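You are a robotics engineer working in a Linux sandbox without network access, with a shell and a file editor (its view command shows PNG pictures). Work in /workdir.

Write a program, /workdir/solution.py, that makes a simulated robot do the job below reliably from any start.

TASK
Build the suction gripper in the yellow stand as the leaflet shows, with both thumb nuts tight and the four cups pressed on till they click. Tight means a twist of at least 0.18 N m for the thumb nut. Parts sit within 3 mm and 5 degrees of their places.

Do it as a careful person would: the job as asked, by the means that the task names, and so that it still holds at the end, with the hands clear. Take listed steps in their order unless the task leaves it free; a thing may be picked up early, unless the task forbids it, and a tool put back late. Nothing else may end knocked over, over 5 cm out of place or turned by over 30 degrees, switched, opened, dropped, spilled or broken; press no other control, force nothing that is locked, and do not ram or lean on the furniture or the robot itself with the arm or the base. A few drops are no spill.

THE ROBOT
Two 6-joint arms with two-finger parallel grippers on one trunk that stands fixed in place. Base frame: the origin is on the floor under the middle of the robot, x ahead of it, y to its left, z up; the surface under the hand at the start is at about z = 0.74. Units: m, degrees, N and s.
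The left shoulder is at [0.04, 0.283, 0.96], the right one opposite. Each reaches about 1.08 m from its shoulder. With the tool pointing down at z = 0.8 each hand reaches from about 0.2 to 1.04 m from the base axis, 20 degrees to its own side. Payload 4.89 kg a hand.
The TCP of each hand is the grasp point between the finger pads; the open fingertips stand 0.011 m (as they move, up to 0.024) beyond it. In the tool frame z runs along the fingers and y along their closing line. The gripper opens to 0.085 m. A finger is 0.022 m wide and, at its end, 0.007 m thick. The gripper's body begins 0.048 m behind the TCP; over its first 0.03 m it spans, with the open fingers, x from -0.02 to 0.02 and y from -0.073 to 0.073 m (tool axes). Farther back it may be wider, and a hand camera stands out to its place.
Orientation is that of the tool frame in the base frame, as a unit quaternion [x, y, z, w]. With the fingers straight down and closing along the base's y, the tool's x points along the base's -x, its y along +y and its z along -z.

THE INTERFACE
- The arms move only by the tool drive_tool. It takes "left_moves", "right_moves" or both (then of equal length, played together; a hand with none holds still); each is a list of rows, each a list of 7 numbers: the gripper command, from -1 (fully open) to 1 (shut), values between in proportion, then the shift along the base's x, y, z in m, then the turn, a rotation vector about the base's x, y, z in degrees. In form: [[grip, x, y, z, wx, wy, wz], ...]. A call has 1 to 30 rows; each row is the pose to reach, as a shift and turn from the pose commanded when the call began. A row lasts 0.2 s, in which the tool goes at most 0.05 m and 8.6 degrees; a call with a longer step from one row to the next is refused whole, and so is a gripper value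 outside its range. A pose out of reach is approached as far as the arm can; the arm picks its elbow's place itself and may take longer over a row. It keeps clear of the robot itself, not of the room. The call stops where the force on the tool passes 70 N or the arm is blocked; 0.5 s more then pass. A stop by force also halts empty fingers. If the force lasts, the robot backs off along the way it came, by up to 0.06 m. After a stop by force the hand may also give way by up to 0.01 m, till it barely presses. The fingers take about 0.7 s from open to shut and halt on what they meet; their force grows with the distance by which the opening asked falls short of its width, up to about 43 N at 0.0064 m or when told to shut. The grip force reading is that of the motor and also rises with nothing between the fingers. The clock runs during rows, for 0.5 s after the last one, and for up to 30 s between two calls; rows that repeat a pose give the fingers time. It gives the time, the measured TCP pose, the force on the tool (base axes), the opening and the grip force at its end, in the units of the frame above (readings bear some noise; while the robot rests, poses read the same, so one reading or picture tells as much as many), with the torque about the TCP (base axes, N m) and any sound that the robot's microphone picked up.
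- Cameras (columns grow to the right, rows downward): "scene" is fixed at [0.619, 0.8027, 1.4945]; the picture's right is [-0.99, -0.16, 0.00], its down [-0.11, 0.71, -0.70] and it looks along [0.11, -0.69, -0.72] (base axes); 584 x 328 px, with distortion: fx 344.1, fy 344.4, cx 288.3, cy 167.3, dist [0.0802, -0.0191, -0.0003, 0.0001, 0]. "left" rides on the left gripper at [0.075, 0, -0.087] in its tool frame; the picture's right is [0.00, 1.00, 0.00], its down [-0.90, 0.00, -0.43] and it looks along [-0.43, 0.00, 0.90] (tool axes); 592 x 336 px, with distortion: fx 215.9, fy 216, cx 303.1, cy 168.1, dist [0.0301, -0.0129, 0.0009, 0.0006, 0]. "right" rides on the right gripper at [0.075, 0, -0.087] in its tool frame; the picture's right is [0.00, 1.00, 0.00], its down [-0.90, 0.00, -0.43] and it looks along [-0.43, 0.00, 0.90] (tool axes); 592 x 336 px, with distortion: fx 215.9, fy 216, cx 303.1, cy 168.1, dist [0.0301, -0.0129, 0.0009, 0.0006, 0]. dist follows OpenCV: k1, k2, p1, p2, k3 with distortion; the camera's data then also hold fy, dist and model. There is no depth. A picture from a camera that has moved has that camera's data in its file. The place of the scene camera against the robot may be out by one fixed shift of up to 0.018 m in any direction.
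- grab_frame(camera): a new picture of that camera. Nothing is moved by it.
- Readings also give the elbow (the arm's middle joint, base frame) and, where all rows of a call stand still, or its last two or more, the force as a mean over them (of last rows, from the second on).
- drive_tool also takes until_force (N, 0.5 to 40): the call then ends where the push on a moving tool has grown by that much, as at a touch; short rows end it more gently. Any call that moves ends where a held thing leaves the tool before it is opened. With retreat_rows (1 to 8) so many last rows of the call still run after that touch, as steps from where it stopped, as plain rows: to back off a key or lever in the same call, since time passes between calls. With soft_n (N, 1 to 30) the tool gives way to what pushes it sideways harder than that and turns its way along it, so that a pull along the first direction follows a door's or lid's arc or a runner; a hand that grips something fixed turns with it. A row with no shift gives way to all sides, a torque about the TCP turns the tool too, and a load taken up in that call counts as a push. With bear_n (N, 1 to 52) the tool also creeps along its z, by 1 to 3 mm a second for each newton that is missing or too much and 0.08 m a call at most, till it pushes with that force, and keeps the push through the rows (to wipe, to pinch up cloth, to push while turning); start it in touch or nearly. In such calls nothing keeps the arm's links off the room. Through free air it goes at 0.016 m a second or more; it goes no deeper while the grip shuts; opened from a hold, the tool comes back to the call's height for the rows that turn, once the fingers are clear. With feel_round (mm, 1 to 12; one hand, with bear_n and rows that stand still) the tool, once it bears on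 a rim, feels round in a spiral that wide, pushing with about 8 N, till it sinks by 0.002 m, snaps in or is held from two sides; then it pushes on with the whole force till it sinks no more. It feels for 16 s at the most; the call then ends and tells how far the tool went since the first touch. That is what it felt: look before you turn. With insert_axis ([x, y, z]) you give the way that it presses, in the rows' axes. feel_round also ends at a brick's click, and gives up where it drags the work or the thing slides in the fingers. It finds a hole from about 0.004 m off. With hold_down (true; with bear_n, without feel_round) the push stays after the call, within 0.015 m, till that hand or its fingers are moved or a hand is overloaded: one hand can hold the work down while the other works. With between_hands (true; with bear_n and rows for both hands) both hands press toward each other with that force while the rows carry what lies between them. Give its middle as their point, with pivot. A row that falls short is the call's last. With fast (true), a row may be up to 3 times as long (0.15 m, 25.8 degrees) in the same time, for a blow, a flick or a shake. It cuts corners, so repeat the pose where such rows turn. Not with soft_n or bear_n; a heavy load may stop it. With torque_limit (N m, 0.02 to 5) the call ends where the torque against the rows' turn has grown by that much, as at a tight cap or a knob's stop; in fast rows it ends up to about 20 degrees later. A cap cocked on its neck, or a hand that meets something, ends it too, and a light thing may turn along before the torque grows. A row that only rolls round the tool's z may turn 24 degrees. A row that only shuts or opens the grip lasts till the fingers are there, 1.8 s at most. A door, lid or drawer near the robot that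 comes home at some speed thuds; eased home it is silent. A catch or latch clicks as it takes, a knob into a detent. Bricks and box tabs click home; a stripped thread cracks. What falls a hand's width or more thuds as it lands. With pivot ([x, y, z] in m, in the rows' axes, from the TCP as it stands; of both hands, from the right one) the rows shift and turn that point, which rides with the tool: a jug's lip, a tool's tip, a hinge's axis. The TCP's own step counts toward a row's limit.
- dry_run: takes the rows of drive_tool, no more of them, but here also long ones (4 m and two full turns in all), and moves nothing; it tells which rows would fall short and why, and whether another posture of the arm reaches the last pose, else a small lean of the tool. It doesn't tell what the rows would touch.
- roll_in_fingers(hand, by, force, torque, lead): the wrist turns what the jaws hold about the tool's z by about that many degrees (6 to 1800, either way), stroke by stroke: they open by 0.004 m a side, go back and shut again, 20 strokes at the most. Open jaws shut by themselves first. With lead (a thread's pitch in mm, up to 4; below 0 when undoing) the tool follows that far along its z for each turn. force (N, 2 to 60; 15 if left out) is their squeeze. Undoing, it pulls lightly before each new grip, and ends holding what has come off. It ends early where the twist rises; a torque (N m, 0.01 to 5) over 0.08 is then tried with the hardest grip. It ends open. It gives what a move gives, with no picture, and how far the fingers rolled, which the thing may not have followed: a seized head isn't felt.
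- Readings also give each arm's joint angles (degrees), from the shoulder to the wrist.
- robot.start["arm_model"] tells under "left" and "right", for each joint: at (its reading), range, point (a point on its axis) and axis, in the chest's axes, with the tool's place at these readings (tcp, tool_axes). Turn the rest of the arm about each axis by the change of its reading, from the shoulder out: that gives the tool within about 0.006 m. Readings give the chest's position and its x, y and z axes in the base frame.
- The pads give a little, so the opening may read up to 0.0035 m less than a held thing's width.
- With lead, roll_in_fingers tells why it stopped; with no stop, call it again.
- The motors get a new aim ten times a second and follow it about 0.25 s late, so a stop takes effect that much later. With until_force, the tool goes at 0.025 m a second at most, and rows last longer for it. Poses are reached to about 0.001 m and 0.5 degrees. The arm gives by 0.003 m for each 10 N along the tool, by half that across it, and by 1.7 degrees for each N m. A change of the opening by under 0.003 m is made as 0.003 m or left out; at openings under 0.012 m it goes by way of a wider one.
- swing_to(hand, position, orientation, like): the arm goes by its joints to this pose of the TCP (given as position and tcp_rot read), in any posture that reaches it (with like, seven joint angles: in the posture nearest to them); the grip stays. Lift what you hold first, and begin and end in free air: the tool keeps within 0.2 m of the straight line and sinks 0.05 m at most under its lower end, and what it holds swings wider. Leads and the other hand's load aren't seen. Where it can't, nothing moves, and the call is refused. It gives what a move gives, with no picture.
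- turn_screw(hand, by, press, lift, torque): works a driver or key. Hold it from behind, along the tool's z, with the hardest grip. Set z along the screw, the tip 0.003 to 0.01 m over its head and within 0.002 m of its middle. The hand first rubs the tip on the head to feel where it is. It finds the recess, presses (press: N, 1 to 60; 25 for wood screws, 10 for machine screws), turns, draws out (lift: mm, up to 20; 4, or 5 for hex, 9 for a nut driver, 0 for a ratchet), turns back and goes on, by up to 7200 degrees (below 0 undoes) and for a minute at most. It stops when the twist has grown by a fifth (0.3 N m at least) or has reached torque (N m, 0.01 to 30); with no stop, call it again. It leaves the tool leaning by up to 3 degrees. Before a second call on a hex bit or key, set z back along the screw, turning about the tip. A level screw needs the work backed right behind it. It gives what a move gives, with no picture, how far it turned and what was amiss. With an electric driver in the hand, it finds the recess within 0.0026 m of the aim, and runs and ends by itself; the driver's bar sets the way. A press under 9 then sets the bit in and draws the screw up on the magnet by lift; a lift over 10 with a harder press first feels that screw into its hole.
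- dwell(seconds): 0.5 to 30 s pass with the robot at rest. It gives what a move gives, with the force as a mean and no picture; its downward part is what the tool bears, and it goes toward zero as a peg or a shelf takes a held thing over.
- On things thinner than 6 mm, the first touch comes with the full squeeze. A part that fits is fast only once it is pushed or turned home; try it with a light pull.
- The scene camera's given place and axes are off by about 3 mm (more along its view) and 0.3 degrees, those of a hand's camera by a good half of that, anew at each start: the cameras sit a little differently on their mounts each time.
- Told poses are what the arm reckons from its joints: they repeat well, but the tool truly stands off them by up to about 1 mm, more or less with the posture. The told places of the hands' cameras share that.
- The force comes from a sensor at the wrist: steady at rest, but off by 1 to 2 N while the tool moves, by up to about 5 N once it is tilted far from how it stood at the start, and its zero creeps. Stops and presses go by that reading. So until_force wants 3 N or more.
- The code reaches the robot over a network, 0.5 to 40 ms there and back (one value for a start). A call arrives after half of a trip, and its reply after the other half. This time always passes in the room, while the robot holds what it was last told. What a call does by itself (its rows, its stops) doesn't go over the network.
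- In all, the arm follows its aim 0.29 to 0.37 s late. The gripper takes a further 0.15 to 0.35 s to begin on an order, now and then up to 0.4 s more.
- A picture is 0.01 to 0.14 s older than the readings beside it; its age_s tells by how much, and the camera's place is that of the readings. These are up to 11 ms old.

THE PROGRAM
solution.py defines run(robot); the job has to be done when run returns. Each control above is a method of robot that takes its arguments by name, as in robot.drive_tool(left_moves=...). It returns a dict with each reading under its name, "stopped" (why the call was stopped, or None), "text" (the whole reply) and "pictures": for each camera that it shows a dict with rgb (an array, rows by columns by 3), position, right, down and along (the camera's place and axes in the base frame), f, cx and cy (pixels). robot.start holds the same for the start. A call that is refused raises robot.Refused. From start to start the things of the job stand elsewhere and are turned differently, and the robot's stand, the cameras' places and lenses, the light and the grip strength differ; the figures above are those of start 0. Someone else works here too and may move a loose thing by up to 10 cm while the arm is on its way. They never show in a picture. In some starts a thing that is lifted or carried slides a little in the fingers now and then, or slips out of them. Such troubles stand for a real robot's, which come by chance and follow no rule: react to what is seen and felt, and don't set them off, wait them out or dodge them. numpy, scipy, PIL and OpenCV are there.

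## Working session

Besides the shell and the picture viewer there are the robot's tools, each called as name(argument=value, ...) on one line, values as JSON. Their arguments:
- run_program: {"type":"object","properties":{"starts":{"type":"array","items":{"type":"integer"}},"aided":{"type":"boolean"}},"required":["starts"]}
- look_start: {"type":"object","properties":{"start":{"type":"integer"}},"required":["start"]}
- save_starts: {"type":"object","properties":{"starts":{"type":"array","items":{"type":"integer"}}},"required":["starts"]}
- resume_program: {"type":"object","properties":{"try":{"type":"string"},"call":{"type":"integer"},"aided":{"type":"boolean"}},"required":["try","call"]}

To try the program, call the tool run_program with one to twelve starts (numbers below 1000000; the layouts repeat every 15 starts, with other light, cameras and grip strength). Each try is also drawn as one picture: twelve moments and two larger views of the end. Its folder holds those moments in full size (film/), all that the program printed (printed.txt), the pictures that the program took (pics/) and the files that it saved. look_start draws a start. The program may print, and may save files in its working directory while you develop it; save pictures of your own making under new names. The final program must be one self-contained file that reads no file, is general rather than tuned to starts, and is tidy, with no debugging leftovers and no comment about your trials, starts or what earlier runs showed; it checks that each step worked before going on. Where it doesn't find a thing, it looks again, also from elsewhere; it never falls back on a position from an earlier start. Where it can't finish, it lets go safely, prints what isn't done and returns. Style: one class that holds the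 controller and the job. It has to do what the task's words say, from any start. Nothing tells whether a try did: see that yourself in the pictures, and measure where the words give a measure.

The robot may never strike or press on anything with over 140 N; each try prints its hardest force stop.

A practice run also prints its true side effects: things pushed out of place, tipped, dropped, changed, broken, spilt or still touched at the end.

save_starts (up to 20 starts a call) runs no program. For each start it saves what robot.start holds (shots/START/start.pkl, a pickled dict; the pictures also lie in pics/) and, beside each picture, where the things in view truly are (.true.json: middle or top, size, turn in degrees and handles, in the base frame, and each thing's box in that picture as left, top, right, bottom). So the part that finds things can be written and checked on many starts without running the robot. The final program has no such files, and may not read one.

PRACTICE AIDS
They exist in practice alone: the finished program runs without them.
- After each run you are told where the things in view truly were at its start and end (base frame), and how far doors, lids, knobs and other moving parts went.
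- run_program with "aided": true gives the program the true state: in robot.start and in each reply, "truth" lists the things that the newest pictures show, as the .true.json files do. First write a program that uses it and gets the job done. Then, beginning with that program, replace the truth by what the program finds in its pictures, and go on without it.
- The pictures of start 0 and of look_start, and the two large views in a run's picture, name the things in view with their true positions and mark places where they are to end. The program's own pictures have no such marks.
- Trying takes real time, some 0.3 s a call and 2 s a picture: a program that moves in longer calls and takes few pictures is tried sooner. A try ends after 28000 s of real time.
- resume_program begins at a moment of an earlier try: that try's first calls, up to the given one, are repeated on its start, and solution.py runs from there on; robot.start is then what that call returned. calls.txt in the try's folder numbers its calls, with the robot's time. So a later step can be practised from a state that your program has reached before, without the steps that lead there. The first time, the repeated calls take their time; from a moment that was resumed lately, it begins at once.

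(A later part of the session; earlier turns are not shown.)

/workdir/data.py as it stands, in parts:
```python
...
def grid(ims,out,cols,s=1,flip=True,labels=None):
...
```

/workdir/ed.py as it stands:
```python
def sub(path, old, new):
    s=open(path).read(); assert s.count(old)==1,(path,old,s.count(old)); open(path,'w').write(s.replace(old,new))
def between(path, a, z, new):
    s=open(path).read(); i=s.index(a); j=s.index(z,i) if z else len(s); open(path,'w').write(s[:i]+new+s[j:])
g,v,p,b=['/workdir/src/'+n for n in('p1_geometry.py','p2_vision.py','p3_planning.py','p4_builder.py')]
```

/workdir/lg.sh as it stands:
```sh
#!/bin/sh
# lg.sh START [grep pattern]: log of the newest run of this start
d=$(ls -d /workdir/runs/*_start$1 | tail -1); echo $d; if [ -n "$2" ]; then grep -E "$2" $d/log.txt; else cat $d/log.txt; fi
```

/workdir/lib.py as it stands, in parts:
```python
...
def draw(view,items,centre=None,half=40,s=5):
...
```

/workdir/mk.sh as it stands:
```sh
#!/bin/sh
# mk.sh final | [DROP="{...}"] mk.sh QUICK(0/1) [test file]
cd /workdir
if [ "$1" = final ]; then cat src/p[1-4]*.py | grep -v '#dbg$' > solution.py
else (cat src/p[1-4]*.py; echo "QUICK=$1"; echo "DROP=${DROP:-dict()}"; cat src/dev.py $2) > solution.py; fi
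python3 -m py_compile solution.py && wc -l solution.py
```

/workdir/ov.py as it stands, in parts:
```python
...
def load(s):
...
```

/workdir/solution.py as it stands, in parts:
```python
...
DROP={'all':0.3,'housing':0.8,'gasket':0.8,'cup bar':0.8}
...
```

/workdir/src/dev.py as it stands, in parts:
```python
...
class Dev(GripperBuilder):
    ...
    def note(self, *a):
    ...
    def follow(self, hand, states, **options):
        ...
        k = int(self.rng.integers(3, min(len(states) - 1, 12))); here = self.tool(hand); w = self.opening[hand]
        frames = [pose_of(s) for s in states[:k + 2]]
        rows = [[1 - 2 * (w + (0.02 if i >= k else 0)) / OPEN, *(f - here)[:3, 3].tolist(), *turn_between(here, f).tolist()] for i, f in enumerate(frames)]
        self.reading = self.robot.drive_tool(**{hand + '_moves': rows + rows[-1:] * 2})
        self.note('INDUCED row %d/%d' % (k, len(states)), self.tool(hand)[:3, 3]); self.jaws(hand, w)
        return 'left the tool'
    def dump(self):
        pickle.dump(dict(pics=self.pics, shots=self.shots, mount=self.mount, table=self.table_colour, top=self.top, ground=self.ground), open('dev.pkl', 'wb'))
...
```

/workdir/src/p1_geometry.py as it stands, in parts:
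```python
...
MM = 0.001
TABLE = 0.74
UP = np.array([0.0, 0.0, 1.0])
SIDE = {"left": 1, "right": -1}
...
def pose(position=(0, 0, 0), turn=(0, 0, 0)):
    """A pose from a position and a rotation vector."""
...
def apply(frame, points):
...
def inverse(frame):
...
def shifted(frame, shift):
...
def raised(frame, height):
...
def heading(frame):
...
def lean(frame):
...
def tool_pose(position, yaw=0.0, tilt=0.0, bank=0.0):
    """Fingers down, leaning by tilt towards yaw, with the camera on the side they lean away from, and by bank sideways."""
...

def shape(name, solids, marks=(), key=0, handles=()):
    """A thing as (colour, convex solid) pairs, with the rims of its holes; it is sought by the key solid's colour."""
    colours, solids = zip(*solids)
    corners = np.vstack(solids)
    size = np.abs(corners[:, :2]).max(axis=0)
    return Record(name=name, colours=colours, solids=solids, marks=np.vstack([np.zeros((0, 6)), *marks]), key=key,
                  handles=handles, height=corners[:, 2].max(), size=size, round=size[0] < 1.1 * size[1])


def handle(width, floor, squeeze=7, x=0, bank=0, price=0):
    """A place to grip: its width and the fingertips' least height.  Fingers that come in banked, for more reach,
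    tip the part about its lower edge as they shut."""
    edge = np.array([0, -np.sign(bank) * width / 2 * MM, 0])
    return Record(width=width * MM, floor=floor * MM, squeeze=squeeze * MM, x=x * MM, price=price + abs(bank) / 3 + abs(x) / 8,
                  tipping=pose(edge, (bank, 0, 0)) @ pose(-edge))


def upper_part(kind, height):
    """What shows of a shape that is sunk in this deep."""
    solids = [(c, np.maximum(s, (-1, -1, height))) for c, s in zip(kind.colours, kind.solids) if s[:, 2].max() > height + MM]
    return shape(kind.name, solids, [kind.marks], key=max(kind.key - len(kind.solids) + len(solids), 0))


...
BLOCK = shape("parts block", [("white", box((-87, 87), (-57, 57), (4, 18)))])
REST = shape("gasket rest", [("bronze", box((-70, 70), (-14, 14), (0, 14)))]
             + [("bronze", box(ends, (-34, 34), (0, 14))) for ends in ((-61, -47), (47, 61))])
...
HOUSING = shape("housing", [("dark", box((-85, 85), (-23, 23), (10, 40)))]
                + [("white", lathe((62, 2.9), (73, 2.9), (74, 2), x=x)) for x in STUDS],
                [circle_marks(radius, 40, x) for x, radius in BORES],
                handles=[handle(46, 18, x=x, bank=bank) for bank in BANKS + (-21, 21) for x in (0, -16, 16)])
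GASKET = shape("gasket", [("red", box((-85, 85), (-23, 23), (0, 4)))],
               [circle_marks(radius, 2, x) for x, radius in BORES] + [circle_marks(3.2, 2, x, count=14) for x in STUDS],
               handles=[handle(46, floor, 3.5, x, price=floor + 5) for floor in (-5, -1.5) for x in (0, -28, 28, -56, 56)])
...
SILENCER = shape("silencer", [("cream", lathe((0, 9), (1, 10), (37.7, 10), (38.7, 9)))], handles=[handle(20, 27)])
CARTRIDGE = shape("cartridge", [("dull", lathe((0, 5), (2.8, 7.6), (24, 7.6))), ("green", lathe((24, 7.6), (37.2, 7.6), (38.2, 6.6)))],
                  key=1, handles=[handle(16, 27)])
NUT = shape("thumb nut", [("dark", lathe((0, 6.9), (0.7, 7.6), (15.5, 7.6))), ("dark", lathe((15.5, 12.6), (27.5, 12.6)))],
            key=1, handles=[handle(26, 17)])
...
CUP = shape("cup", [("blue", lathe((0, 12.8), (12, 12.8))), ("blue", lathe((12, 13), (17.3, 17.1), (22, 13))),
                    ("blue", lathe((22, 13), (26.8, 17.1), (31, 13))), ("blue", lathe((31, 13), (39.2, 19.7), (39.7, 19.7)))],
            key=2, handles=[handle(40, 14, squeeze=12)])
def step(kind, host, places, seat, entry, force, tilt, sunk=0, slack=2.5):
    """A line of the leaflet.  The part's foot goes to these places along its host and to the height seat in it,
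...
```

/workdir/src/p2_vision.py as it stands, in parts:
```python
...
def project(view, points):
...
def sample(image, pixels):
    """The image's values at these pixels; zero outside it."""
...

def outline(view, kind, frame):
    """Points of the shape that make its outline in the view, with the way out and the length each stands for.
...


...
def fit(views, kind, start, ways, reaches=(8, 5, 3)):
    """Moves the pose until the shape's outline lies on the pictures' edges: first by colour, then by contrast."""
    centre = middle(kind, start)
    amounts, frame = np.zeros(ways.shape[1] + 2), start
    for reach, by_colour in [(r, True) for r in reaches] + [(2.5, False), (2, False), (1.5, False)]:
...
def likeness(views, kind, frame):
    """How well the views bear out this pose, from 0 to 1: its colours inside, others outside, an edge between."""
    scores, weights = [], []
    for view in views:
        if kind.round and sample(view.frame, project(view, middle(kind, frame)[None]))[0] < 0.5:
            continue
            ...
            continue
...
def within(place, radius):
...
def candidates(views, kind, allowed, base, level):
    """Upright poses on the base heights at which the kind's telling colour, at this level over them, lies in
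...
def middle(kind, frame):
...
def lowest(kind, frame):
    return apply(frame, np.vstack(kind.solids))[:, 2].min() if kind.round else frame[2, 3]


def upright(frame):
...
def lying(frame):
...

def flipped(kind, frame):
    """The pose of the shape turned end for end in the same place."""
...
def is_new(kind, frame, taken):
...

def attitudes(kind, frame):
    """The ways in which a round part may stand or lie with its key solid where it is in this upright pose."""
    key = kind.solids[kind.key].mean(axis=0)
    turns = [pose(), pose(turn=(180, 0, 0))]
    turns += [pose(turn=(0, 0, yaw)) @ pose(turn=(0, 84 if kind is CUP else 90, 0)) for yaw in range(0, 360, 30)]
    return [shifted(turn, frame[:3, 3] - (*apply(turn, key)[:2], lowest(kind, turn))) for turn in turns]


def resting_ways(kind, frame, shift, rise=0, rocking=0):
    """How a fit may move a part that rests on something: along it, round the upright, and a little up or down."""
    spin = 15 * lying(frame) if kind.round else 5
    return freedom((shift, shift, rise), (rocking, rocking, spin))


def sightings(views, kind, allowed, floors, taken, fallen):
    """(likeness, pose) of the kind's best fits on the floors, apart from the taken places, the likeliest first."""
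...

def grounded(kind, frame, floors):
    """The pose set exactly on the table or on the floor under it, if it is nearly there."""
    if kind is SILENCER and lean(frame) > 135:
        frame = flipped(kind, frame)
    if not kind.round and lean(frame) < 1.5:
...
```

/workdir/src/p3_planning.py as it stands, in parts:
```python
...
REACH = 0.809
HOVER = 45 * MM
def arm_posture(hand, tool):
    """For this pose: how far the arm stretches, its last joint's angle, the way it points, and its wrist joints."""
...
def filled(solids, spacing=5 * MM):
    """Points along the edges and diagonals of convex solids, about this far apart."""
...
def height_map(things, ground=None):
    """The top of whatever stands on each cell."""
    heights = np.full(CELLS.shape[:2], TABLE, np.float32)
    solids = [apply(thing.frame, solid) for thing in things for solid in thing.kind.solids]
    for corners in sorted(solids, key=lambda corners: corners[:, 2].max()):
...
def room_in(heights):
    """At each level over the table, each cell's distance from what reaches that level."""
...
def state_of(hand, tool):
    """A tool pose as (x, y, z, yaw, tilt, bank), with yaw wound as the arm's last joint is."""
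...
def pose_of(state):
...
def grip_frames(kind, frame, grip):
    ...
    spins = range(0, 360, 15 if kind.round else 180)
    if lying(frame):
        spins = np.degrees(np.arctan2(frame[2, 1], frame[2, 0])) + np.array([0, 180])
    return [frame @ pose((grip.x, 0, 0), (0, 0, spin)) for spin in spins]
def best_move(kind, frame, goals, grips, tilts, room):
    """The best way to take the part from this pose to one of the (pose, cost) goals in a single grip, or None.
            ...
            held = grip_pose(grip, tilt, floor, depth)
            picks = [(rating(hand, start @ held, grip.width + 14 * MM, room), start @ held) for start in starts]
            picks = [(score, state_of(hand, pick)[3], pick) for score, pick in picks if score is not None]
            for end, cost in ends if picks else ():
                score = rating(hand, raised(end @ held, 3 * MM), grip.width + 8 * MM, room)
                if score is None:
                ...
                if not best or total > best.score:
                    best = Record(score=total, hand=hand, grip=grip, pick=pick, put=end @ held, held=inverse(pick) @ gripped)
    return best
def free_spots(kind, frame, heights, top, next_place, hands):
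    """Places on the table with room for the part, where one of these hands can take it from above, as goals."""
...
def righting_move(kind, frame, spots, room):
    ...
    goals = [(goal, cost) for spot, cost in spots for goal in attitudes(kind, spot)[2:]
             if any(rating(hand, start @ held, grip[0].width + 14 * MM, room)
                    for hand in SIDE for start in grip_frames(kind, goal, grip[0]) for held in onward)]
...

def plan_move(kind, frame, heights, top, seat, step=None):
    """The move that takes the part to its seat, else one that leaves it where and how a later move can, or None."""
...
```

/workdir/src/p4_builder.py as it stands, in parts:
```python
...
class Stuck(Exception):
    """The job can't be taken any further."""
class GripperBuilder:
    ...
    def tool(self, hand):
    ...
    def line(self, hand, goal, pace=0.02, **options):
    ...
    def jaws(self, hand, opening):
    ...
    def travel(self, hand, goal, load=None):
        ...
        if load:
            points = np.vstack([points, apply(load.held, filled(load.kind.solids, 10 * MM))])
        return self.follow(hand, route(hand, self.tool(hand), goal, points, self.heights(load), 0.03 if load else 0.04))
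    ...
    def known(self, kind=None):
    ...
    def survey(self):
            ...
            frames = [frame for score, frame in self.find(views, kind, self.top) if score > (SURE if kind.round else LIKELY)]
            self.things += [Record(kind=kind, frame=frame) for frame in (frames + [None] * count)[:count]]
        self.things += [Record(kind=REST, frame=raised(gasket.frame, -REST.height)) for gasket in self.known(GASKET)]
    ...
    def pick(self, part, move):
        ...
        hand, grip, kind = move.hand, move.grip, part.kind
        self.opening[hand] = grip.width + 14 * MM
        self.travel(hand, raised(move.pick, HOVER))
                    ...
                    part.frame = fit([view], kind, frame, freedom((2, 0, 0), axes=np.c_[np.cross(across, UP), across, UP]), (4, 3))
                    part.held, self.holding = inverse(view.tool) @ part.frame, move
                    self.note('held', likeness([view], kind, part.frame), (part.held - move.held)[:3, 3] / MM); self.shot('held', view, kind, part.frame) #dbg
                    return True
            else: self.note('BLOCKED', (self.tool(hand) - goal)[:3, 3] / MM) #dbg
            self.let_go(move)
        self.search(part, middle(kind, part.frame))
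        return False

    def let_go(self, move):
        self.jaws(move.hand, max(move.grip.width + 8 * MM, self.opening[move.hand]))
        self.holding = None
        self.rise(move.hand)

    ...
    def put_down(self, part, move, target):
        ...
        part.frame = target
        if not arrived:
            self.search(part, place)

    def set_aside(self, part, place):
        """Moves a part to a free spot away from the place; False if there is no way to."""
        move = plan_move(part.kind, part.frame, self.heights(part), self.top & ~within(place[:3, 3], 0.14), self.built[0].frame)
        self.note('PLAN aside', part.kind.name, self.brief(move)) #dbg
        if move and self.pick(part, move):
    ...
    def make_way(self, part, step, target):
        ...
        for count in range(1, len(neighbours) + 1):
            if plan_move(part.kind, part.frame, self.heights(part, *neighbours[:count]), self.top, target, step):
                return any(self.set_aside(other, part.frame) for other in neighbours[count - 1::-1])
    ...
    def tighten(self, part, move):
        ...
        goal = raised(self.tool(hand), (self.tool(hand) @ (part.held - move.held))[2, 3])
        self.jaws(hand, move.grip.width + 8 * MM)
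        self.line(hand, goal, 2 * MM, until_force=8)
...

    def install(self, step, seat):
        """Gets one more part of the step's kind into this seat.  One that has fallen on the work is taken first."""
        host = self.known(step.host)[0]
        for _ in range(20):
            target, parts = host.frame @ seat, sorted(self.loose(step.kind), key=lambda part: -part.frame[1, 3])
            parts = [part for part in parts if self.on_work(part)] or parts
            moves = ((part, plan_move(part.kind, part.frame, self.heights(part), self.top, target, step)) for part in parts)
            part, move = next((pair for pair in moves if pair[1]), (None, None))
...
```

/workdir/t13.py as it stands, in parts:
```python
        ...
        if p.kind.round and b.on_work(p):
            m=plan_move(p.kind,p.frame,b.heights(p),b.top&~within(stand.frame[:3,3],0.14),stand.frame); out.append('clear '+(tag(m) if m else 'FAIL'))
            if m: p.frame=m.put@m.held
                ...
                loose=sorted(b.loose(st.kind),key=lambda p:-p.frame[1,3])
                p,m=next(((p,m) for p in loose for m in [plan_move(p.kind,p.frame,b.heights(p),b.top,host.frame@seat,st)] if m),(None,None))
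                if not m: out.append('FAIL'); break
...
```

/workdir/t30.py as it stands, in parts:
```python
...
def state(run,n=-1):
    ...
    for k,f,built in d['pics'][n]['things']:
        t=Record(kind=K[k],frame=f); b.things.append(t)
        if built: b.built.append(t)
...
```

View /workdir/start0/pics/000_scene.png

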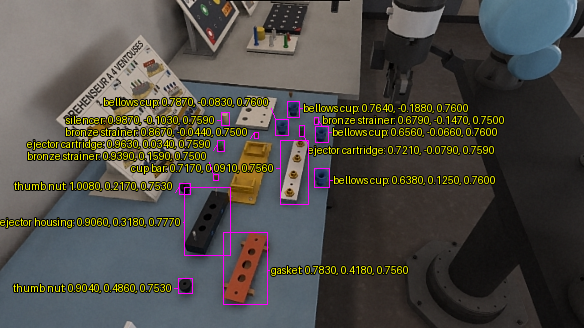

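```bash
cd /workdir && cp -r src src_old3 && cat > e10.py <<'EOF'
from ed import *
# ---- geometry
between(g,'def shape(name','def upper_part','''def shape(name, solids, marks=(), key=0, handles=()):
    """A thing as (colour, convex solid) pairs, with the rims of its holes; it is sought by the key solid's colour.
    The solids hold what shows clearly while it stands; bodies has the first one drawn down to the foot."""
    colours, solids = zip(*solids)
    corners = np.vstack(solids)
    size = np.abs(corners[:, :2]).max(axis=0)
    is_round = size[0] < 1.1 * size[1]
    bodies = solids if is_round else (np.vstack([solids[0], solids[0] * (1, 1, 0)]),) + solids[1:]
    return Record(name=name, colours=colours, solids=solids, bodies=bodies, marks=np.vstack([np.zeros((0, 6)), *marks]),
                  key=key, handles=handles, height=corners[:, 2].max(), size=size, round=is_round)


def handle(width, floor, squeeze=7, x=0, bank=0, play=14, price=0):
    """A place to grip: its width, the fingertips' least height and how much wider the fingers come in.
    Fingers that come in banked, for more reach, tip the part about its lower edge as they shut."""
    edge = np.array([0, -np.sign(bank) * width / 2 * MM, 0])
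    return Record(width=width * MM, floor=floor * MM, squeeze=squeeze * MM, x=x * MM, opening=(width + play) * MM,
                  release=(width + min(play, 8)) * MM, price=price + abs(bank) / 3 + abs(x) / 8,
                  tipping=pose(edge, (bank, 0, 0)) @ pose(-edge))


''')
# ---- vision
sub(v,'''    centre = middle(kind, start)
    amounts''','''    kind, centre = seen_as(kind, start), middle(kind, start)
    amounts''')
sub(v,'''    scores, weights = [], []
    for view in views:
        if kind.round and''','''    kind, scores, weights = seen_as(kind, frame), [], []
    for view in views:
        if kind.round and''')
sub(v,'''def outline(view, kind, frame):''','''def seen_as(kind, frame):
    """The shape as it shows in this pose: one that has rolled over shows its whole body, and no holes."""
    return Record(**{**vars(kind), "solids": kind.bodies, "marks": kind.marks[:0]}) if rolled_over(frame) else kind


def outline(view, kind, frame):''')
sub(v,'''    return apply(frame, np.vstack(kind.solids))[:, 2].min() if kind.round else frame[2, 3]
''','''    return apply(frame, np.vstack(kind.bodies))[:, 2].min()
''')
sub(v,'''def flipped(kind, frame):''','''def rolled_over(frame):
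    return abs(frame[2, 1]) > frame[2, 2]


def flipped(kind, frame):''')
between(v,'def attitudes(','def resting_ways','''def attitudes(kind, frame):
    """The ways in which a part may stand or lie with its key solid where it is in this upright pose."""
    key = kind.solids[kind.key].mean(axis=0)
    if not kind.round:
        turns = [(0, 0, 0)] + [side * np.array(turn) for side in (1, -1) for turn in [(0, 20, 0), (25, 0, 0), (60, 0, 0), (90, 0, 0), (135, 0, 0)]]
        return [frame @ pose(key * UP, turn) @ pose(-key * UP) for turn in turns]
    turns = [pose(), pose(turn=(180, 0, 0))]
    turns += [pose(turn=(0, 0, yaw)) @ pose(turn=(0, 84 if kind is CUP else 90, 0)) for yaw in range(0, 360, 30)]
    return [shifted(turn, frame[:3, 3] - (*apply(turn, key)[:2], lowest(kind, turn))) for turn in turns]


''')
between(v,'def sightings(','def grounded','''def first_fit(views, kind, frame, fallen):
    """The fit from a rough pose.  A long part that has fallen may lean on something at any height."""
    if kind.round:
        return fit(views, kind, frame, resting_ways(kind, frame, 10, 3), (6, 4, 3))
    if fallen:
        frame = fit(views, kind, frame, resting_ways(kind, frame, 15, 20, 15), (20, 14, 10, 6))
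        return fit(views, kind, frame, resting_ways(kind, frame, 15, 20, 15))
    return fit(views, kind, frame, resting_ways(kind, frame, 10, 3), (10, 6, 4, 3))


def sightings(views, kind, allowed, floors, taken, fallen):
    """(likeness, pose) of the kind's best fits on the floors, apart from the taken places, the likeliest first."""
    key = kind.solids[kind.key]
    if kind.round:
        tries = [(floors, key[:, 2].mean())] + [(floors, key[:, 0].max())] * fallen
    else:
        tries = [(TABLE + height, key[:, 2].max()) for height in ((0, 0.025, 0.05, 0.075) if fallen else [REST.height * (kind is GASKET)])]
    starts = []
    for base, level in tries:
        peaks = [start for start in candidates(views, kind, allowed, base, level) if is_new(kind, start, taken)]
        starts += peaks[:(4 if fallen else 8) if kind.round else 2]
    found = []
    for start in starts:
        showing = [view for view in views if sample(view.open, project(view, middle(kind, start)[None]))[0] > 0.5]
        showing = sorted(showing, key=lambda view: np.linalg.norm(view.place - start[:3, 3]))[:3] if showing and (kind.round or fallen) else views
        frames = [first_fit(showing, kind, frame, fallen) for frame in (attitudes(kind, start) if fallen else [start])]
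        score, frame = max(((likeness(showing, kind, frame), frame) for frame in frames), key=lambda pair: pair[0])
        found.append((score, grounded(kind, frame, floors)))
    return sorted(found, key=lambda pair: -pair[0])


''')
sub(v,'''    if kind is SILENCER and lean(frame) > 135:
''','''    if kind is SILENCER and lean(frame) > 135 or kind is GASKET and lean(frame) > 90:
''')
# ---- planning
sub(p,'''for thing in things for solid in thing.kind.solids]''','''for thing in things for solid in thing.kind.bodies]''')
sub(p,'''    if lying(frame):
        spins = np''','''    if kind.round and lying(frame):
        spins = np''')
sub(p,'start @ held, grip.width + 14 * MM, room','start @ held, grip.opening, room')
sub(p,'3 * MM), grip.width + 8 * MM, room','3 * MM), grip.release, room')
sub(p,'grip[0].width + 14 * MM','grip[0].opening')
sub(p,'''best = Record(score=total, hand=hand, grip=grip, pick=pick, put=end @ held, held=inverse(pick) @ gripped)''',
'''best = Record(score=total, hand=hand, grip=grip, pick=pick, put=end @ held, held=inverse(pick) @ gripped,
                                  final=False, rough=False)''')
between(p,'def plan_move(',None,'''def rough_move(frame, block, goals, grips, tilts, room):
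    """The best move that treats the part as a plain block with the given pose, and leaves it to settle as it will."""
    goals = [(goal @ inverse(frame) @ block, cost) for goal, cost in goals]
    move = best_move(BLOCK, block, goals, [(grip, grip.floor, None) for grip in grips], tilts, room)
    return move and Record(**{**vars(move), "held": move.held @ inverse(block) @ frame, "rough": True})


def rescue_move(kind, frame, spots, room):
    """Any grip from above that gets a round part out into the open as it lies."""
    foot = pose((*middle(kind, frame)[:2], lowest(kind, frame)))
    goals = [(spot @ pose(turn=(0, 0, yaw)) @ inverse(foot) @ frame, cost) for spot, cost in spots[:4] for yaw in (0, -60, 60, 180)]
    least, moves = (kind.handles[0].width - kind.handles[0].squeeze) / MM, []
    for yaw in range(0, 180, 15):
        block = foot @ pose(turn=(0, 0, yaw))
        _, half, top = np.abs(apply(inverse(block) @ frame, np.vstack(kind.solids))).max(axis=0) / MM
        askew = abs(np.sin(2 * np.arccos(np.clip(frame[:3, 2] @ block[:3, 1], -1, 1))))
        grips = [handle(2 * half, share * top, 2 * half - 0.6 * least, x, play=play, price=10 * share + abs(x) / 4 + 5 * askew - play / 4 + 4)
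                 for share in (0.15, 0.4, 0.65) for x in (0, -5, 5, -9, 9) for play in (14, 6)]
        moves.append(rough_move(frame, block, goals, grips, range(-40, 41, 10), room))
    return max(filter(None, moves), key=lambda move: move.score, default=None)


def tumbling_move(kind, frame, spots, room):
    """Takes a long part that has rolled over by its upper edge and leans it on the table, so that it drops onto its foot."""
    side, (_, half, thickness) = np.sign(frame[2, 1]), kind.bodies[0].max(axis=0)
    block = frame @ pose((0, -side * half, thickness / 2), (-side * 90, 0, 0))
    grips = [handle(thickness / MM, 2 * half / MM - depth, x=x, price=4 - depth / 4) for depth in (16, 10) for x in (0, -16, 16, -40, 40)]
    leaning = pose(turn=(side * (36 if kind is HOUSING else 50), 0, 0))
    goals = [(spot @ pose(turn=(0, 0, yaw)) @ raised(leaning, -lowest(kind, leaning)), cost) for spot, cost in spots for yaw in (0, 180)]
    return rough_move(frame, block, goals, grips, range(-30, 31, 10), room)


def plan_move(kind, frame, heights, top, seat, step=None, roughly=False):
    """The move that takes the part to its seat, else one that leaves it where and how a later move can, or None."""
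    room, body = room_in(heights), kind.handles[0]
    standing = upright(frame) if kind.round else not rolled_over(frame)
    if standing and step and not roughly:
        grips = [(grip, max(grip.floor, TABLE - frame[2, 3]), None) for grip in kind.handles]
        move = best_move(kind, frame, [(seat, 0)], grips, range(-step.tilt, step.tilt + 1, 10), room)
        if move:
            return Record(**{**vars(move), "final": True})
    over_seat = tool_pose(seat[:3, 3] + (HOVER + body.floor + 27 * MM) * UP)
    hands = [hand for hand in SIDE if arm_posture(hand, over_seat).stretch < REACH] or list(SIDE)
    spots = free_spots(kind, frame, heights, top, seat, hands)
    if standing:
        depths = (None, 5 * MM) if kind.round else [None]
        grips = [(grip, max(grip.floor, 0), depth) for grip in kind.handles for depth in depths]
        move = best_move(kind, frame, spots, grips, range(-45, 46, 5), room)
    else:
        move = (righting_move if kind.round else tumbling_move)(kind, frame, spots, room)
    return kind.round and (roughly or not move) and rescue_move(kind, frame, spots, room) or move
''')
# ---- builder
sub(b,'self.opening[hand] = grip.width + 14 * MM','self.opening[hand] = grip.opening')
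sub(b,'''        self.jaws(move.hand, max(move.grip.width + 8 * MM, self.opening[move.hand]))
        self.holding = None
''','''        self.jaws(move.hand, max(move.grip.release, self.opening[move.hand]))
        self.holding = None
        if abs(self.tool(move.hand)[2, 1]) > 0.5:
            self.line(move.hand, self.tool(move.hand) @ pose((0, 0, -35 * MM)), 5 * MM)
''')
sub(b,'self.jaws(hand, move.grip.width + 8 * MM)','self.jaws(hand, move.grip.release)')
sub(b,'filled(load.kind.solids, 10 * MM)','filled(load.kind.bodies, 10 * MM)')
sub(b,'''        if not arrived:
''','''        if move.rough or not arrived:
''')
EOF
python3 e10.py && ./mk.sh final && cat lib.py | head -30 && cat > t32.py <<'EOF'
from t30 import *
import time
for run,kind in (('runs/021_start13',CARTRIDGE),('runs/021_start2',NUT)):
    d,b=state(run)
    for p in b.loose(kind):
        if lean(p.frame)>10:
            t=time.time(); m=plan_move(p.kind,p.frame,b.heights(p),b.top,b.built[0].frame)
            print(run,kind.name,p.frame[:3,2].round(2),'%.1fs'%(time.time()-t), m and (m.hand,round(m.score,1),m.rough,state_of(m.hand,m.pick).round(3),state_of(m.hand,m.put).round(3),{k:round(v*1000,1) for k,v in vars(m.grip).items() if k!='tipping'}))
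EOF
python3 t32.py
```

```text
1328 solution.py
import glob
for f in sorted(glob.glob('/workdir/src/p[1-4]*.py')): exec(compile(open(f).read(),f,'exec'))
from data import *
from geo import Cam
def tool_of(p):
    M=np.eye(4); M[:3,:3]=Rotation.from_quat(p['q']).as_matrix(); M[:3,3]=p['p']; return M
KIND={'ejector housing':HOUSING,'gasket':GASKET,'cup bar':BAR,'silencer':SILENCER,'ejector cartridge':CARTRIDGE,'thumb nut':NUT,'bronze strainer':STRAINER,'bellows cup':CUP}
def true_pose(o): return pose((o['centre'][0],o['centre'][1],o['foot_top_z'][0]),(0,0,o['yaw']))
def draw(view,items,centre=None,half=40,s=5):
    im=np.clip(255*(view.rgb*np.float32([0.43,0.51,0.57]))**0.75,0,255).astype(np.uint8)
    if centre is None: x0=y0=0; crop=im
    else:
        c=project(view,centre); x0,y0=int(c[0])-half,int(c[1])-half
        crop=cv2.warpAffine(im,np.float32([[1,0,-x0],[0,1,-y0]]),(2*half,2*half))
    crop=cv2.resize(crop,None,fx=s,fy=s,interpolation=cv2.INTER_CUBIC)
    for k,f,*col in items:
        e=np.vstack([outline(view,k,f),marked_edges(view,k,f)])
        for u in (project(view,e[:,:3])-[x0,y0]+0.5)*s-0.5: cv2.circle(crop,(int(np.clip(u[0],-99,9999)*16),int(np.clip(u[1],-99,9999)*16)),14 if s>1.5 else 6,col[0] if col else (255,0,255),-1,cv2.LINE_AA,4)
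    return crop
runs/021_start13 cartridge [1.   0.03 0.  ] 2.5s ('right', np.float64(5.5), True, array([ 9.00e-01, -6.30e-02,  7.66e-01,  9.00e+01,  0.00e+00,  0.00e+00]), array([ 7.50e-01,  6.90e-02,  7.66e-01,  9.00e+01,  0.00e+00, -0.00e+00]), {'width': np.float64(38.6), 'floor': np.float64(2.3), 'squeeze': np.float64(33.2), 'x': -9.0, 'opening': np.float64(52.6), 'release': np.float64(46.6), 'price': np.float64(5649.2)})
runs/021_start2 thumb nut [ 0.76 -0.65  0.  ] 2.7s ('left', np.float64(9.9), True, array([ 0.763,  0.198,  0.768, 30.   ,  0.   ,  0.   ]), array([ 0.754,  0.132,  0.768, 30.   ,  0.   , -0.   ]), {'width': np.float64(34.4), 'floor': np.float64(3.8), 'squeeze': np.float64(23.0), 'x': 5.0, 'opening': np.float64(48.4), 'release': np.float64(42.4), 'price': np.float64(7017.5)})
```

```bash
cd /workdir && cat > e11.py <<'EOF'
from ed import *
sub(b,'Record(kind=kind, frame=frame) for frame in (frames','Record(kind=kind, frame=frame, misses=0) for frame in (frames')
sub(b,'''                    part.held, self.holding = inverse(view.tool) @ part.frame, move
''','''                    part.held, part.misses, self.holding = inverse(view.tool) @ part.frame, 0, move
''')
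sub(b,'''            self.let_go(move)
        self.search(part, middle(kind, part.frame))
''','''            self.let_go(move)
        part.misses += 1
        self.search(part, middle(kind, part.frame))
''')
sub(b,'''        move = plan_move(part.kind, part.frame, self.heights(part), self.top & ~within(place[:3, 3], 0.14), self.built[0].frame)
''','''        move = plan_move(part, self.heights(part), self.top & ~within(place[:3, 3], 0.14), self.built[0].frame)
''')
sub(b,'plan_move(part.kind, part.frame, self.heights(part, *neigh','plan_move(part, self.heights(part, *neigh')
sub(b,'plan_move(part.kind, part.frame, self.heights(part), self.top, target, step)','plan_move(part, self.heights(part), self.top, target, step)')
sub(p,'''def plan_move(kind, frame, heights, top, seat, step=None, roughly=False):
    """The move that takes the part to its seat, else one that leaves it where and how a later move can, or None."""
    room, body = room_in(heights), kind.handles[0]
''','''def plan_move(part, heights, top, seat, step=None):
    """The move that takes the part to its seat, else one that leaves it where and how a later move can, or None.
    A round part that the fingers have missed twice is taken roughly."""
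    kind, frame = part.kind, part.frame
    room, body, roughly = room_in(heights), kind.handles[0], kind.round and part.misses % 3 == 2
''')
d='/workdir/src/dev.py'
sub(d,'''        frames = [pose_of(s) for s in states[:k + 2]]
''','''        frames = [pose_of(s) for s in states[:k + 2]]
        if not self.load.kind.round and self.rng.random() < DROP.get('tumble', 0):
            k = min(k, 5); s = states[k].copy(); s[2] += 0.05; s2 = s.copy(); s2[5] = self.rng.uniform(65, 85) * min((-1, 1), key=lambda q: arm_posture(hand, pose_of(np.r_[s[:5], 75 * q])).stretch)
            super().follow(hand, [*states[:k], *between(states[k - 1], s, 0.03), *between(s, s2, 0.03)]); self.note('TUMBLE', s2)
            here = self.tool(hand); frames = [here] * 3; k = 0
''')
sub(d,'''    def dump(self):''','''    def install(self, step, seat):
        if DROP.get('stop') == step.kind.name: raise Stuck('dev stop')
        super().install(step, seat)
    def dump(self):''')
sub('/workdir/t30.py','Record(kind=K[k],frame=f)','Record(kind=K[k],frame=f,misses=0)')
sub('/workdir/t13.py','Record(kind=K[k],frame=f)','Record(kind=K[k],frame=f,misses=0)')
sub('/workdir/t13.py','plan_move(p.kind,p.frame,b.heights(p),b.top&','plan_move(p,b.heights(p),b.top&')
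sub('/workdir/t13.py','plan_move(p.kind,p.frame,b.heights(p),b.top,host','plan_move(p,b.heights(p),b.top,host')
sub('/workdir/t32.py','plan_move(p.kind,p.frame,','plan_move(p,')
EOF
python3 e11.py && python3 t13.py 1 2 7 13 && DROP="{'housing':1,'gasket':1,'cup bar':1,'tumble':1,'stop':'thumb nut'}" ./mk.sh 1
```

```text
1 1s clear l0 |hous L0 |sile L0 |cart R20 R10 |gask L0 |cup  L0 |thum L0 l20 R0 |stra L0 L-20 R10 R20 |cup r30 L0 L0 L0 R0
2 1s |hous Lb7_0 |sile l35 L0 |cart R10 R0 |gask L0 |cup  L0 |thum L0 R0 |stra L-20 L0 R0 R20 |cup L0 L0 R0 R0
7 1s clear l0 |hous L10 |sile L10 |cart L0 L0 |gask L0 |cup  L0 |thum L0 L0 |stra L0 L0 L0 r30 L0 |cup L-10 L0 L10 R10
13 1s |hous L0 |sile L0 |cart R20 R20 |gask L0 |cup  Lb14_0 |thum L0 L0 |stra L0 L0 R20 R0 |cup L0 L0 L0 R20
1407 solution.py
```

run_program(starts=[7,13])

```text
start 7: the program ran to its end; ended at 200 s after 103 calls; force stops 0; side effects: none; picture: runs/022_start7/film.png
truly, at the start (base frame, m): ejector housing middle [0.96, 0.266, 0.777], turned 88.0 degrees; ejector cartridge middle [0.72, -0.098, 0.759], turned 84.0 degrees; ejector cartridge middle [0.781, 0.091, 0.759], turned 54.0 degrees; silencer middle [0.944, 0.112, 0.759], turned -15.0 degrees; gasket middle [0.851, 0.438, 0.756], turned -70.0 degrees; cup bar middle [0.72, 0.153, 0.756], turned 92.0 degrees; bronze strainer middle [0.773, 0.133, 0.75], turned 40.0 degrees; bronze strainer middle [0.831, 0.191, 0.758], turned -92.0 degrees; bronze strainer middle [1.049, -0.155, 0.75], turned -105.0 degrees; bronze strainer middle [0.801, -0.006, 0.75], turned -99.0 degrees; thumb nut middle [0.748, 0.544, 0.753], turned -121.0 degrees; thumb nut middle [0.699, 0.343, 0.753], turned 108.0 degrees; bellows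 cup middle [0.728, -0.046, 0.76], turned -66.0 degrees; bellows cup middle [0.856, -0.253, 0.76], turned 16.0 degrees; bellows cup middle [0.94, 0.05, 0.76], turned 146.0 degrees; bellows cup middle [0.751, -0.183, 0.76], turned 163.0 degrees
truly, at the end (base frame, m): ejector housing middle [1.028, 0.182, 0.763], turned 105.0 degrees; ejector cartridge middle [0.72, -0.098, 0.759], turned 84.0 degrees; ejector cartridge middle [0.781, 0.091, 0.759], turned 54.0 degrees; silencer middle [0.972, 0.068, 0.75], turned -43.0 degrees; gasket middle [0.851, 0.438, 0.756], turned -70.0 degrees; cup bar middle [0.72, 0.153, 0.756], turned 92.0 degrees; bronze strainer middle [0.773, 0.133, 0.75], turned 40.0 degrees; bronze strainer middle [1.049, -0.155, 0.75], turned -105.0 degrees; bronze strainer middle [0.801, -0.006, 0.75], turned -99.0 degrees; thumb nut middle [0.748, 0.544, 0.753], turned -121.0 degrees; thumb nut middle [0.699, 0.343, 0.753], turned 108.0 degrees; bellows cup middle [0.728, -0.046, 0.76], turned -66.0 degrees; bellows cup middle [0.856, -0.253, 0.76], turned 16.0 degrees; bellows cup middle [0.939, 0.048, 0.76], turned 143.0 degrees; bellows cup middle [0.751, -0.183, 0.76], turned 163.0 degrees; gasket rest middle [0.851, 0.438, 0.747], turned -70.0 degrees
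Stopped: the hand can't get at the housing
Not done: 1 x housing
Not done: 1 x silencer
Not done: 2 x cartridge
Not done: 1 x gasket
Not done: 1 x cup bar
Not done: 2 x thumb nut
Not done: 4 x strainer
Not done: 4 x cup

start 13: the program ran to its end; ended at 491 s after 237 calls; force stops 0; side effects: none; picture: runs/022_start13/film.png
truly, at the start (base frame, m): ejector housing middle [0.701, 0.261, 0.777], turned 97.0 degrees; ejector cartridge middle [1.002, -0.273, 0.759], turned 1.0 degrees; ejector cartridge middle [0.948, -0.286, 0.759], turned 62.0 degrees; silencer middle [0.73, 0.066, 0.759], turned 125.0 degrees; gasket middle [0.845, 0.346, 0.756], turned -78.0 degrees; cup bar middle [0.961, 0.07, 0.756], turned -101.0 degrees; bronze strainer middle [0.747, -0.005, 0.75], turned 153.0 degrees; bronze strainer middle [0.799, -0.059, 0.75], turned 123.0 degrees; bronze strainer middle [0.813, -0.268, 0.75], turned 7.0 degrees; bronze strainer middle [0.861, -0.293, 0.75], turned 110.0 degrees; thumb nut middle [0.717, 0.387, 0.753], turned -86.0 degrees; thumb nut middle [0.854, 0.486, 0.753], turned 123.0 degrees; bellows cup middle [0.671, 0.115, 0.76], turned -132.0 degrees; bellows cup middle [0.664, -0.071, 0.76], turned 90.0 degrees; bellows cup middle [0.734, -0.063, 0.76], turned 64.0 degrees; bellows cup middle [0.994, -0.21, 0.76], turned -79.0 degrees
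truly, at the end (base frame, m): ejector housing middle [0.705, 0.218, 0.763], turned 60.0 degrees; ejector cartridge middle [1.002, -0.273, 0.759], turned 1.0 degrees; ejector cartridge middle [0.948, -0.286, 0.759], turned 62.0 degrees; silencer middle [0.73, 0.066, 0.759], turned 125.0 degrees; gasket middle [0.845, 0.346, 0.756], turned -78.0 degrees; cup bar middle [0.961, 0.07, 0.756], turned -101.0 degrees; bronze strainer middle [0.747, -0.005, 0.75], turned 153.0 degrees; bronze strainer middle [0.799, -0.059, 0.75], turned 123.0 degrees; bronze strainer middle [0.813, -0.268, 0.75], turned 7.0 degrees; bronze strainer middle [0.861, -0.293, 0.75], turned 110.0 degrees; thumb nut middle [0.717, 0.387, 0.753], turned -86.0 degrees; thumb nut middle [0.854, 0.486, 0.753], turned 123.0 degrees; bellows cup middle [0.672, 0.114, 0.76], turned -138.0 degrees; bellows cup middle [0.664, -0.071, 0.76], turned 90.0 degrees; bellows cup middle [0.734, -0.063, 0.76], turned 64.0 degrees; bellows cup middle [0.994, -0.21, 0.76], turned -79.0 degrees
Stopped: the housing won't go home
Not done: 1 x housing
Not done: 1 x silencer
Not done: 2 x cartridge
Not done: 1 x gasket
Not done: 1 x cup bar
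Not done: 2 x thumb nut
Not done: 4 x strainer
Not done: 4 x cup
```

```bash
cd /workdir && python3 sm.py 7 13 | cut -c1-330 | head -24; ./lg.sh 13 'PLAN|grip|held|in hand|put down|STOP' | head -14 | cut -c1-160
```

```text
/workdir/runs/022_start7
 |spotted strainer 0.72 [1.048 -0.155 0.751] 0.00
45 aside stra l -0/0_0 |hov 0.79 |ih 0.11 -0.4 |put down [0.1 -0.6 -0.3]
69 housing L -90/10_0 |si 0.82 [-0.5 1.6 -0.3] |hov 0.62 |TUMBLE [0.9 0.2 0.9 -90.7 10.1 74.8] |INDUCED row 0/8 [0.887 0.199 0.890] |LOST housing 38.7 False |SEARCH housing [0.892 0.197 0.740] |spotted housing 0.35 [1.027 0.185 0.766] 63.83
112 housing l -59/-0_54 |hov 0.27 |BLOCKED [0.2 -0.9 25.9] |SEARCH housing [1.030 0.186 0.740] |spotted housing 0.41 [1.033 0.186 0.764] 65.09
140 housing l -59/-0_54 |hov 0.22 |SEARCH housing [1.033 0.186 0.740] |spotted housing 0.37 [1.003 0.178 0.750] 114.6
166 housing l -59/0_54 |hov 0.27 |BLOCKED [-0.4 -0.5 28.6] |SEARCH housing [1.005 0.177 0.740] |spotted housing 0.31 [1.010 0.179 0.762] 74.47
194 PLAN housing None
/workdir/runs/022_start13
 |spotted strainer 0.74 [0.813 -0.268 0.751] 0.00
45 housing L -90/0_0 |si 0.91 [-0.6 1.2 0.1] |hov 0.72 |TUMBLE [0.8 0.2 0.9 -86.1 -0.3 67.3] |INDUCED row 0/11 [0.766 0.194 0.874] |LOST housing 38.8 False |SEARCH housing [0.768 0.194 0.740] |spotted housing 0.34 [0.668 0.244 0.768] 8.89
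91 housing L 90/0_0 |si 0.94 [0.3 -1.4 -0.2] |hov 0.19 |SEARCH housing [0.668 0.244 0.740] |spotted housing 0.35 [0.666 0.242 0.782] 15.72
117 housing L 90/0_0 |si 0.93 [0.3 -0.6 0.1] |hov 0.26 |STOPPED  5 (left hand): the held thing left the tool; the commanded po |TUMBLE [0.8 0.2 0.9 67.5 0.1 -67.7] |INDUCED row 0/10 [0.727 0.200 0.842] |LOST housing 39.2 False |SEARCH housing [0.727 0.201 0.740] |spotted housing 0.33 [0.722 0.203 0.777] 65.16
155 housing r 89/0_-54 |hov 0.28
164 housing r 89/0_-54 |hov 0.25 |SEARCH housing [0.730 0.202 0.740] |spotted housing 0.33 [0.735 0.199 0.763] 89.77
196 housing l 89/0_-54 |hov 0.25 |SEARCH housing [0.735 0.199 0.740] |spotted housing 0.34 [0.722 0.204 0.777] 65.18
218 housing r 89/0_-54 |hov 0.26
228 housing r 89/0_-54 |hov 0.25 |SEARCH housing [0.730 0.202 0.740] |spotted housing 0.34 [0.722 0.204 0.777] 64.42
258 housing r 89/0_-54 |hov 0.28
268 housing r 90/0_-54 |hov 0.27 |SEARCH housing [0.731 0.204 0.740] |spotted housing 0.34 [0.721 0.204 0.777] 64.84
299 housing r 89/0_-54 |hov 0.27
308 housing r 90/0_-54 |hov 0.26 |SEARCH housing [0.729 0.201 0.740] |spotted housing 0.34 [0.720 0.205 0.777] 64.08
340 housing r 90/0_-54 |hov 0.28
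349 housing r 75/0_-54 |hov 0.26 |SEARCH housing [0.728 0.202 0.740] |spotted housing 0.33 [0.720 0.204 0.777] 64.22
/workdir/runs/022_start13
   45 PLAN housing final left 18.9 (0.700 0.260 0.780 -84 0_0)>(0.850 0.109 0.792 -90 0_0)
   60 grip 46 21.9 [0.3 -0.0 0.2]
   60 held 0.62 [-0.3 0.1 0.2]
   91 PLAN housing final left 18.7 (0.667 0.244 0.770 45 -0_-9)>(0.850 0.111 0.792 90 0_0)
  117 PLAN housing final left 18.7 (0.667 0.242 0.785 45 -0_16)>(0.850 0.109 0.792 90 0_0)
  128 grip 44.4 18.3 [-0.1 0.4 1.3]
  128 held 0.09 [0.1 0.3 1.2]
  130 STOPPED  5 (left hand): the held thing left the tool; the commanded pose is now the  [0.728 0.200 0.842] (-0.20 0.00 0.40)
  155 PLAN housing stage right 19.2 (0.698 0.218 0.796 59 -0_-25)>(0.728 0.240 0.787 89 0_-54)
  164 PLAN housing stage right 19.2 (0.705 0.216 0.796 59 -0_-25)>(0.728 0.240 0.787 89 0_-54)
  171 grip 34 2.10 [0.7 0.1 3.1]
  196 PLAN housing stage left 18.7 (0.721 0.208 0.793 59 0_-0)>(0.728 0.240 0.787 89 0_-54)
  218 PLAN housing stage right 19.2 (0.698 0.218 0.796 59 -0_-25)>(0.728 0.240 0.787 89 0_-54)
```

View /workdir/runs/022_start13/film.png

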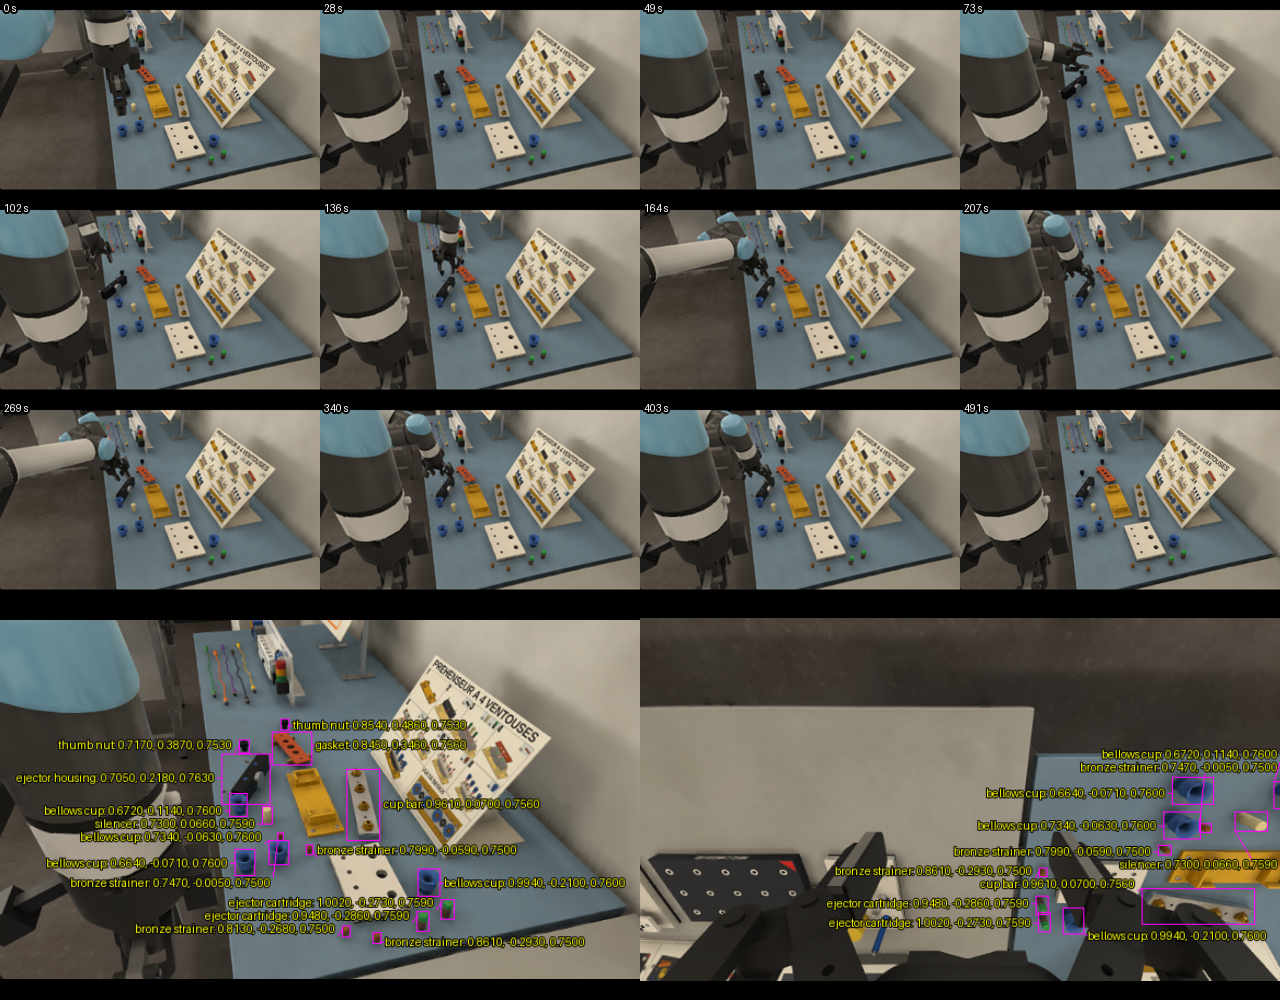

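```bash
cd /workdir && cat > t33.py <<'EOF'
from t30 import *
import time,sys
run,t0,t1,kn=sys.argv[1],float(sys.argv[2]),float(sys.argv[3]),sys.argv[4]
kind=K[kn]; d=load(run); ns=[i for i,q in enumerate(d['pics']) if t0<=q['t']<=t1][:4]
d,b=state(run,ns[0]); vs=[view(d,n) for n in ns]; c=np.array(eval(sys.argv[5])); out=[]
for pair in (vs[:2],vs[2:]):
    if not pair: continue
    t=time.time(); S=sightings(pair,kind,within(c,0.15),height_map([x for x in b.known() if x.kind is not kind]),[],True)
    print('%.1fs'%(time.time()-t),[(round(s,2),middle(kind,f).round(3).tolist(),round(heading(f)),round(lean(f))) for s,f in S[:3]])
    f=S[0][1]
    for v in pair:
        out.append(draw(v,[(seen_as(kind,f),f)],middle(kind,f),half=int(0.13*216/np.linalg.norm(v.place-middle(kind,f))),s=3)); out[-1]=cv2.resize(out[-1],(400,400),interpolation=cv2.INTER_AREA)
grid(out,'pics/a.png',4,flip=False)
EOF
python3 t33.py 13 132 155 housing "(0.705,0.218,0.763)"
```

```text
2.9s [(np.float64(0.4), [0.724, 0.206, 0.767], 59, 3), (np.float64(0.36), [0.721, 0.205, 0.778], 59, 62), (np.float64(0.28), [0.684, 0.215, 0.824], 68, 38)]
3.4s [(np.float64(0.33), [0.722, 0.203, 0.777], 59, 65), (np.float64(0.33), [0.722, 0.203, 0.777], 59, 65), (np.float64(0.17), [0.702, 0.207, 0.806], 70, 22)]
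```

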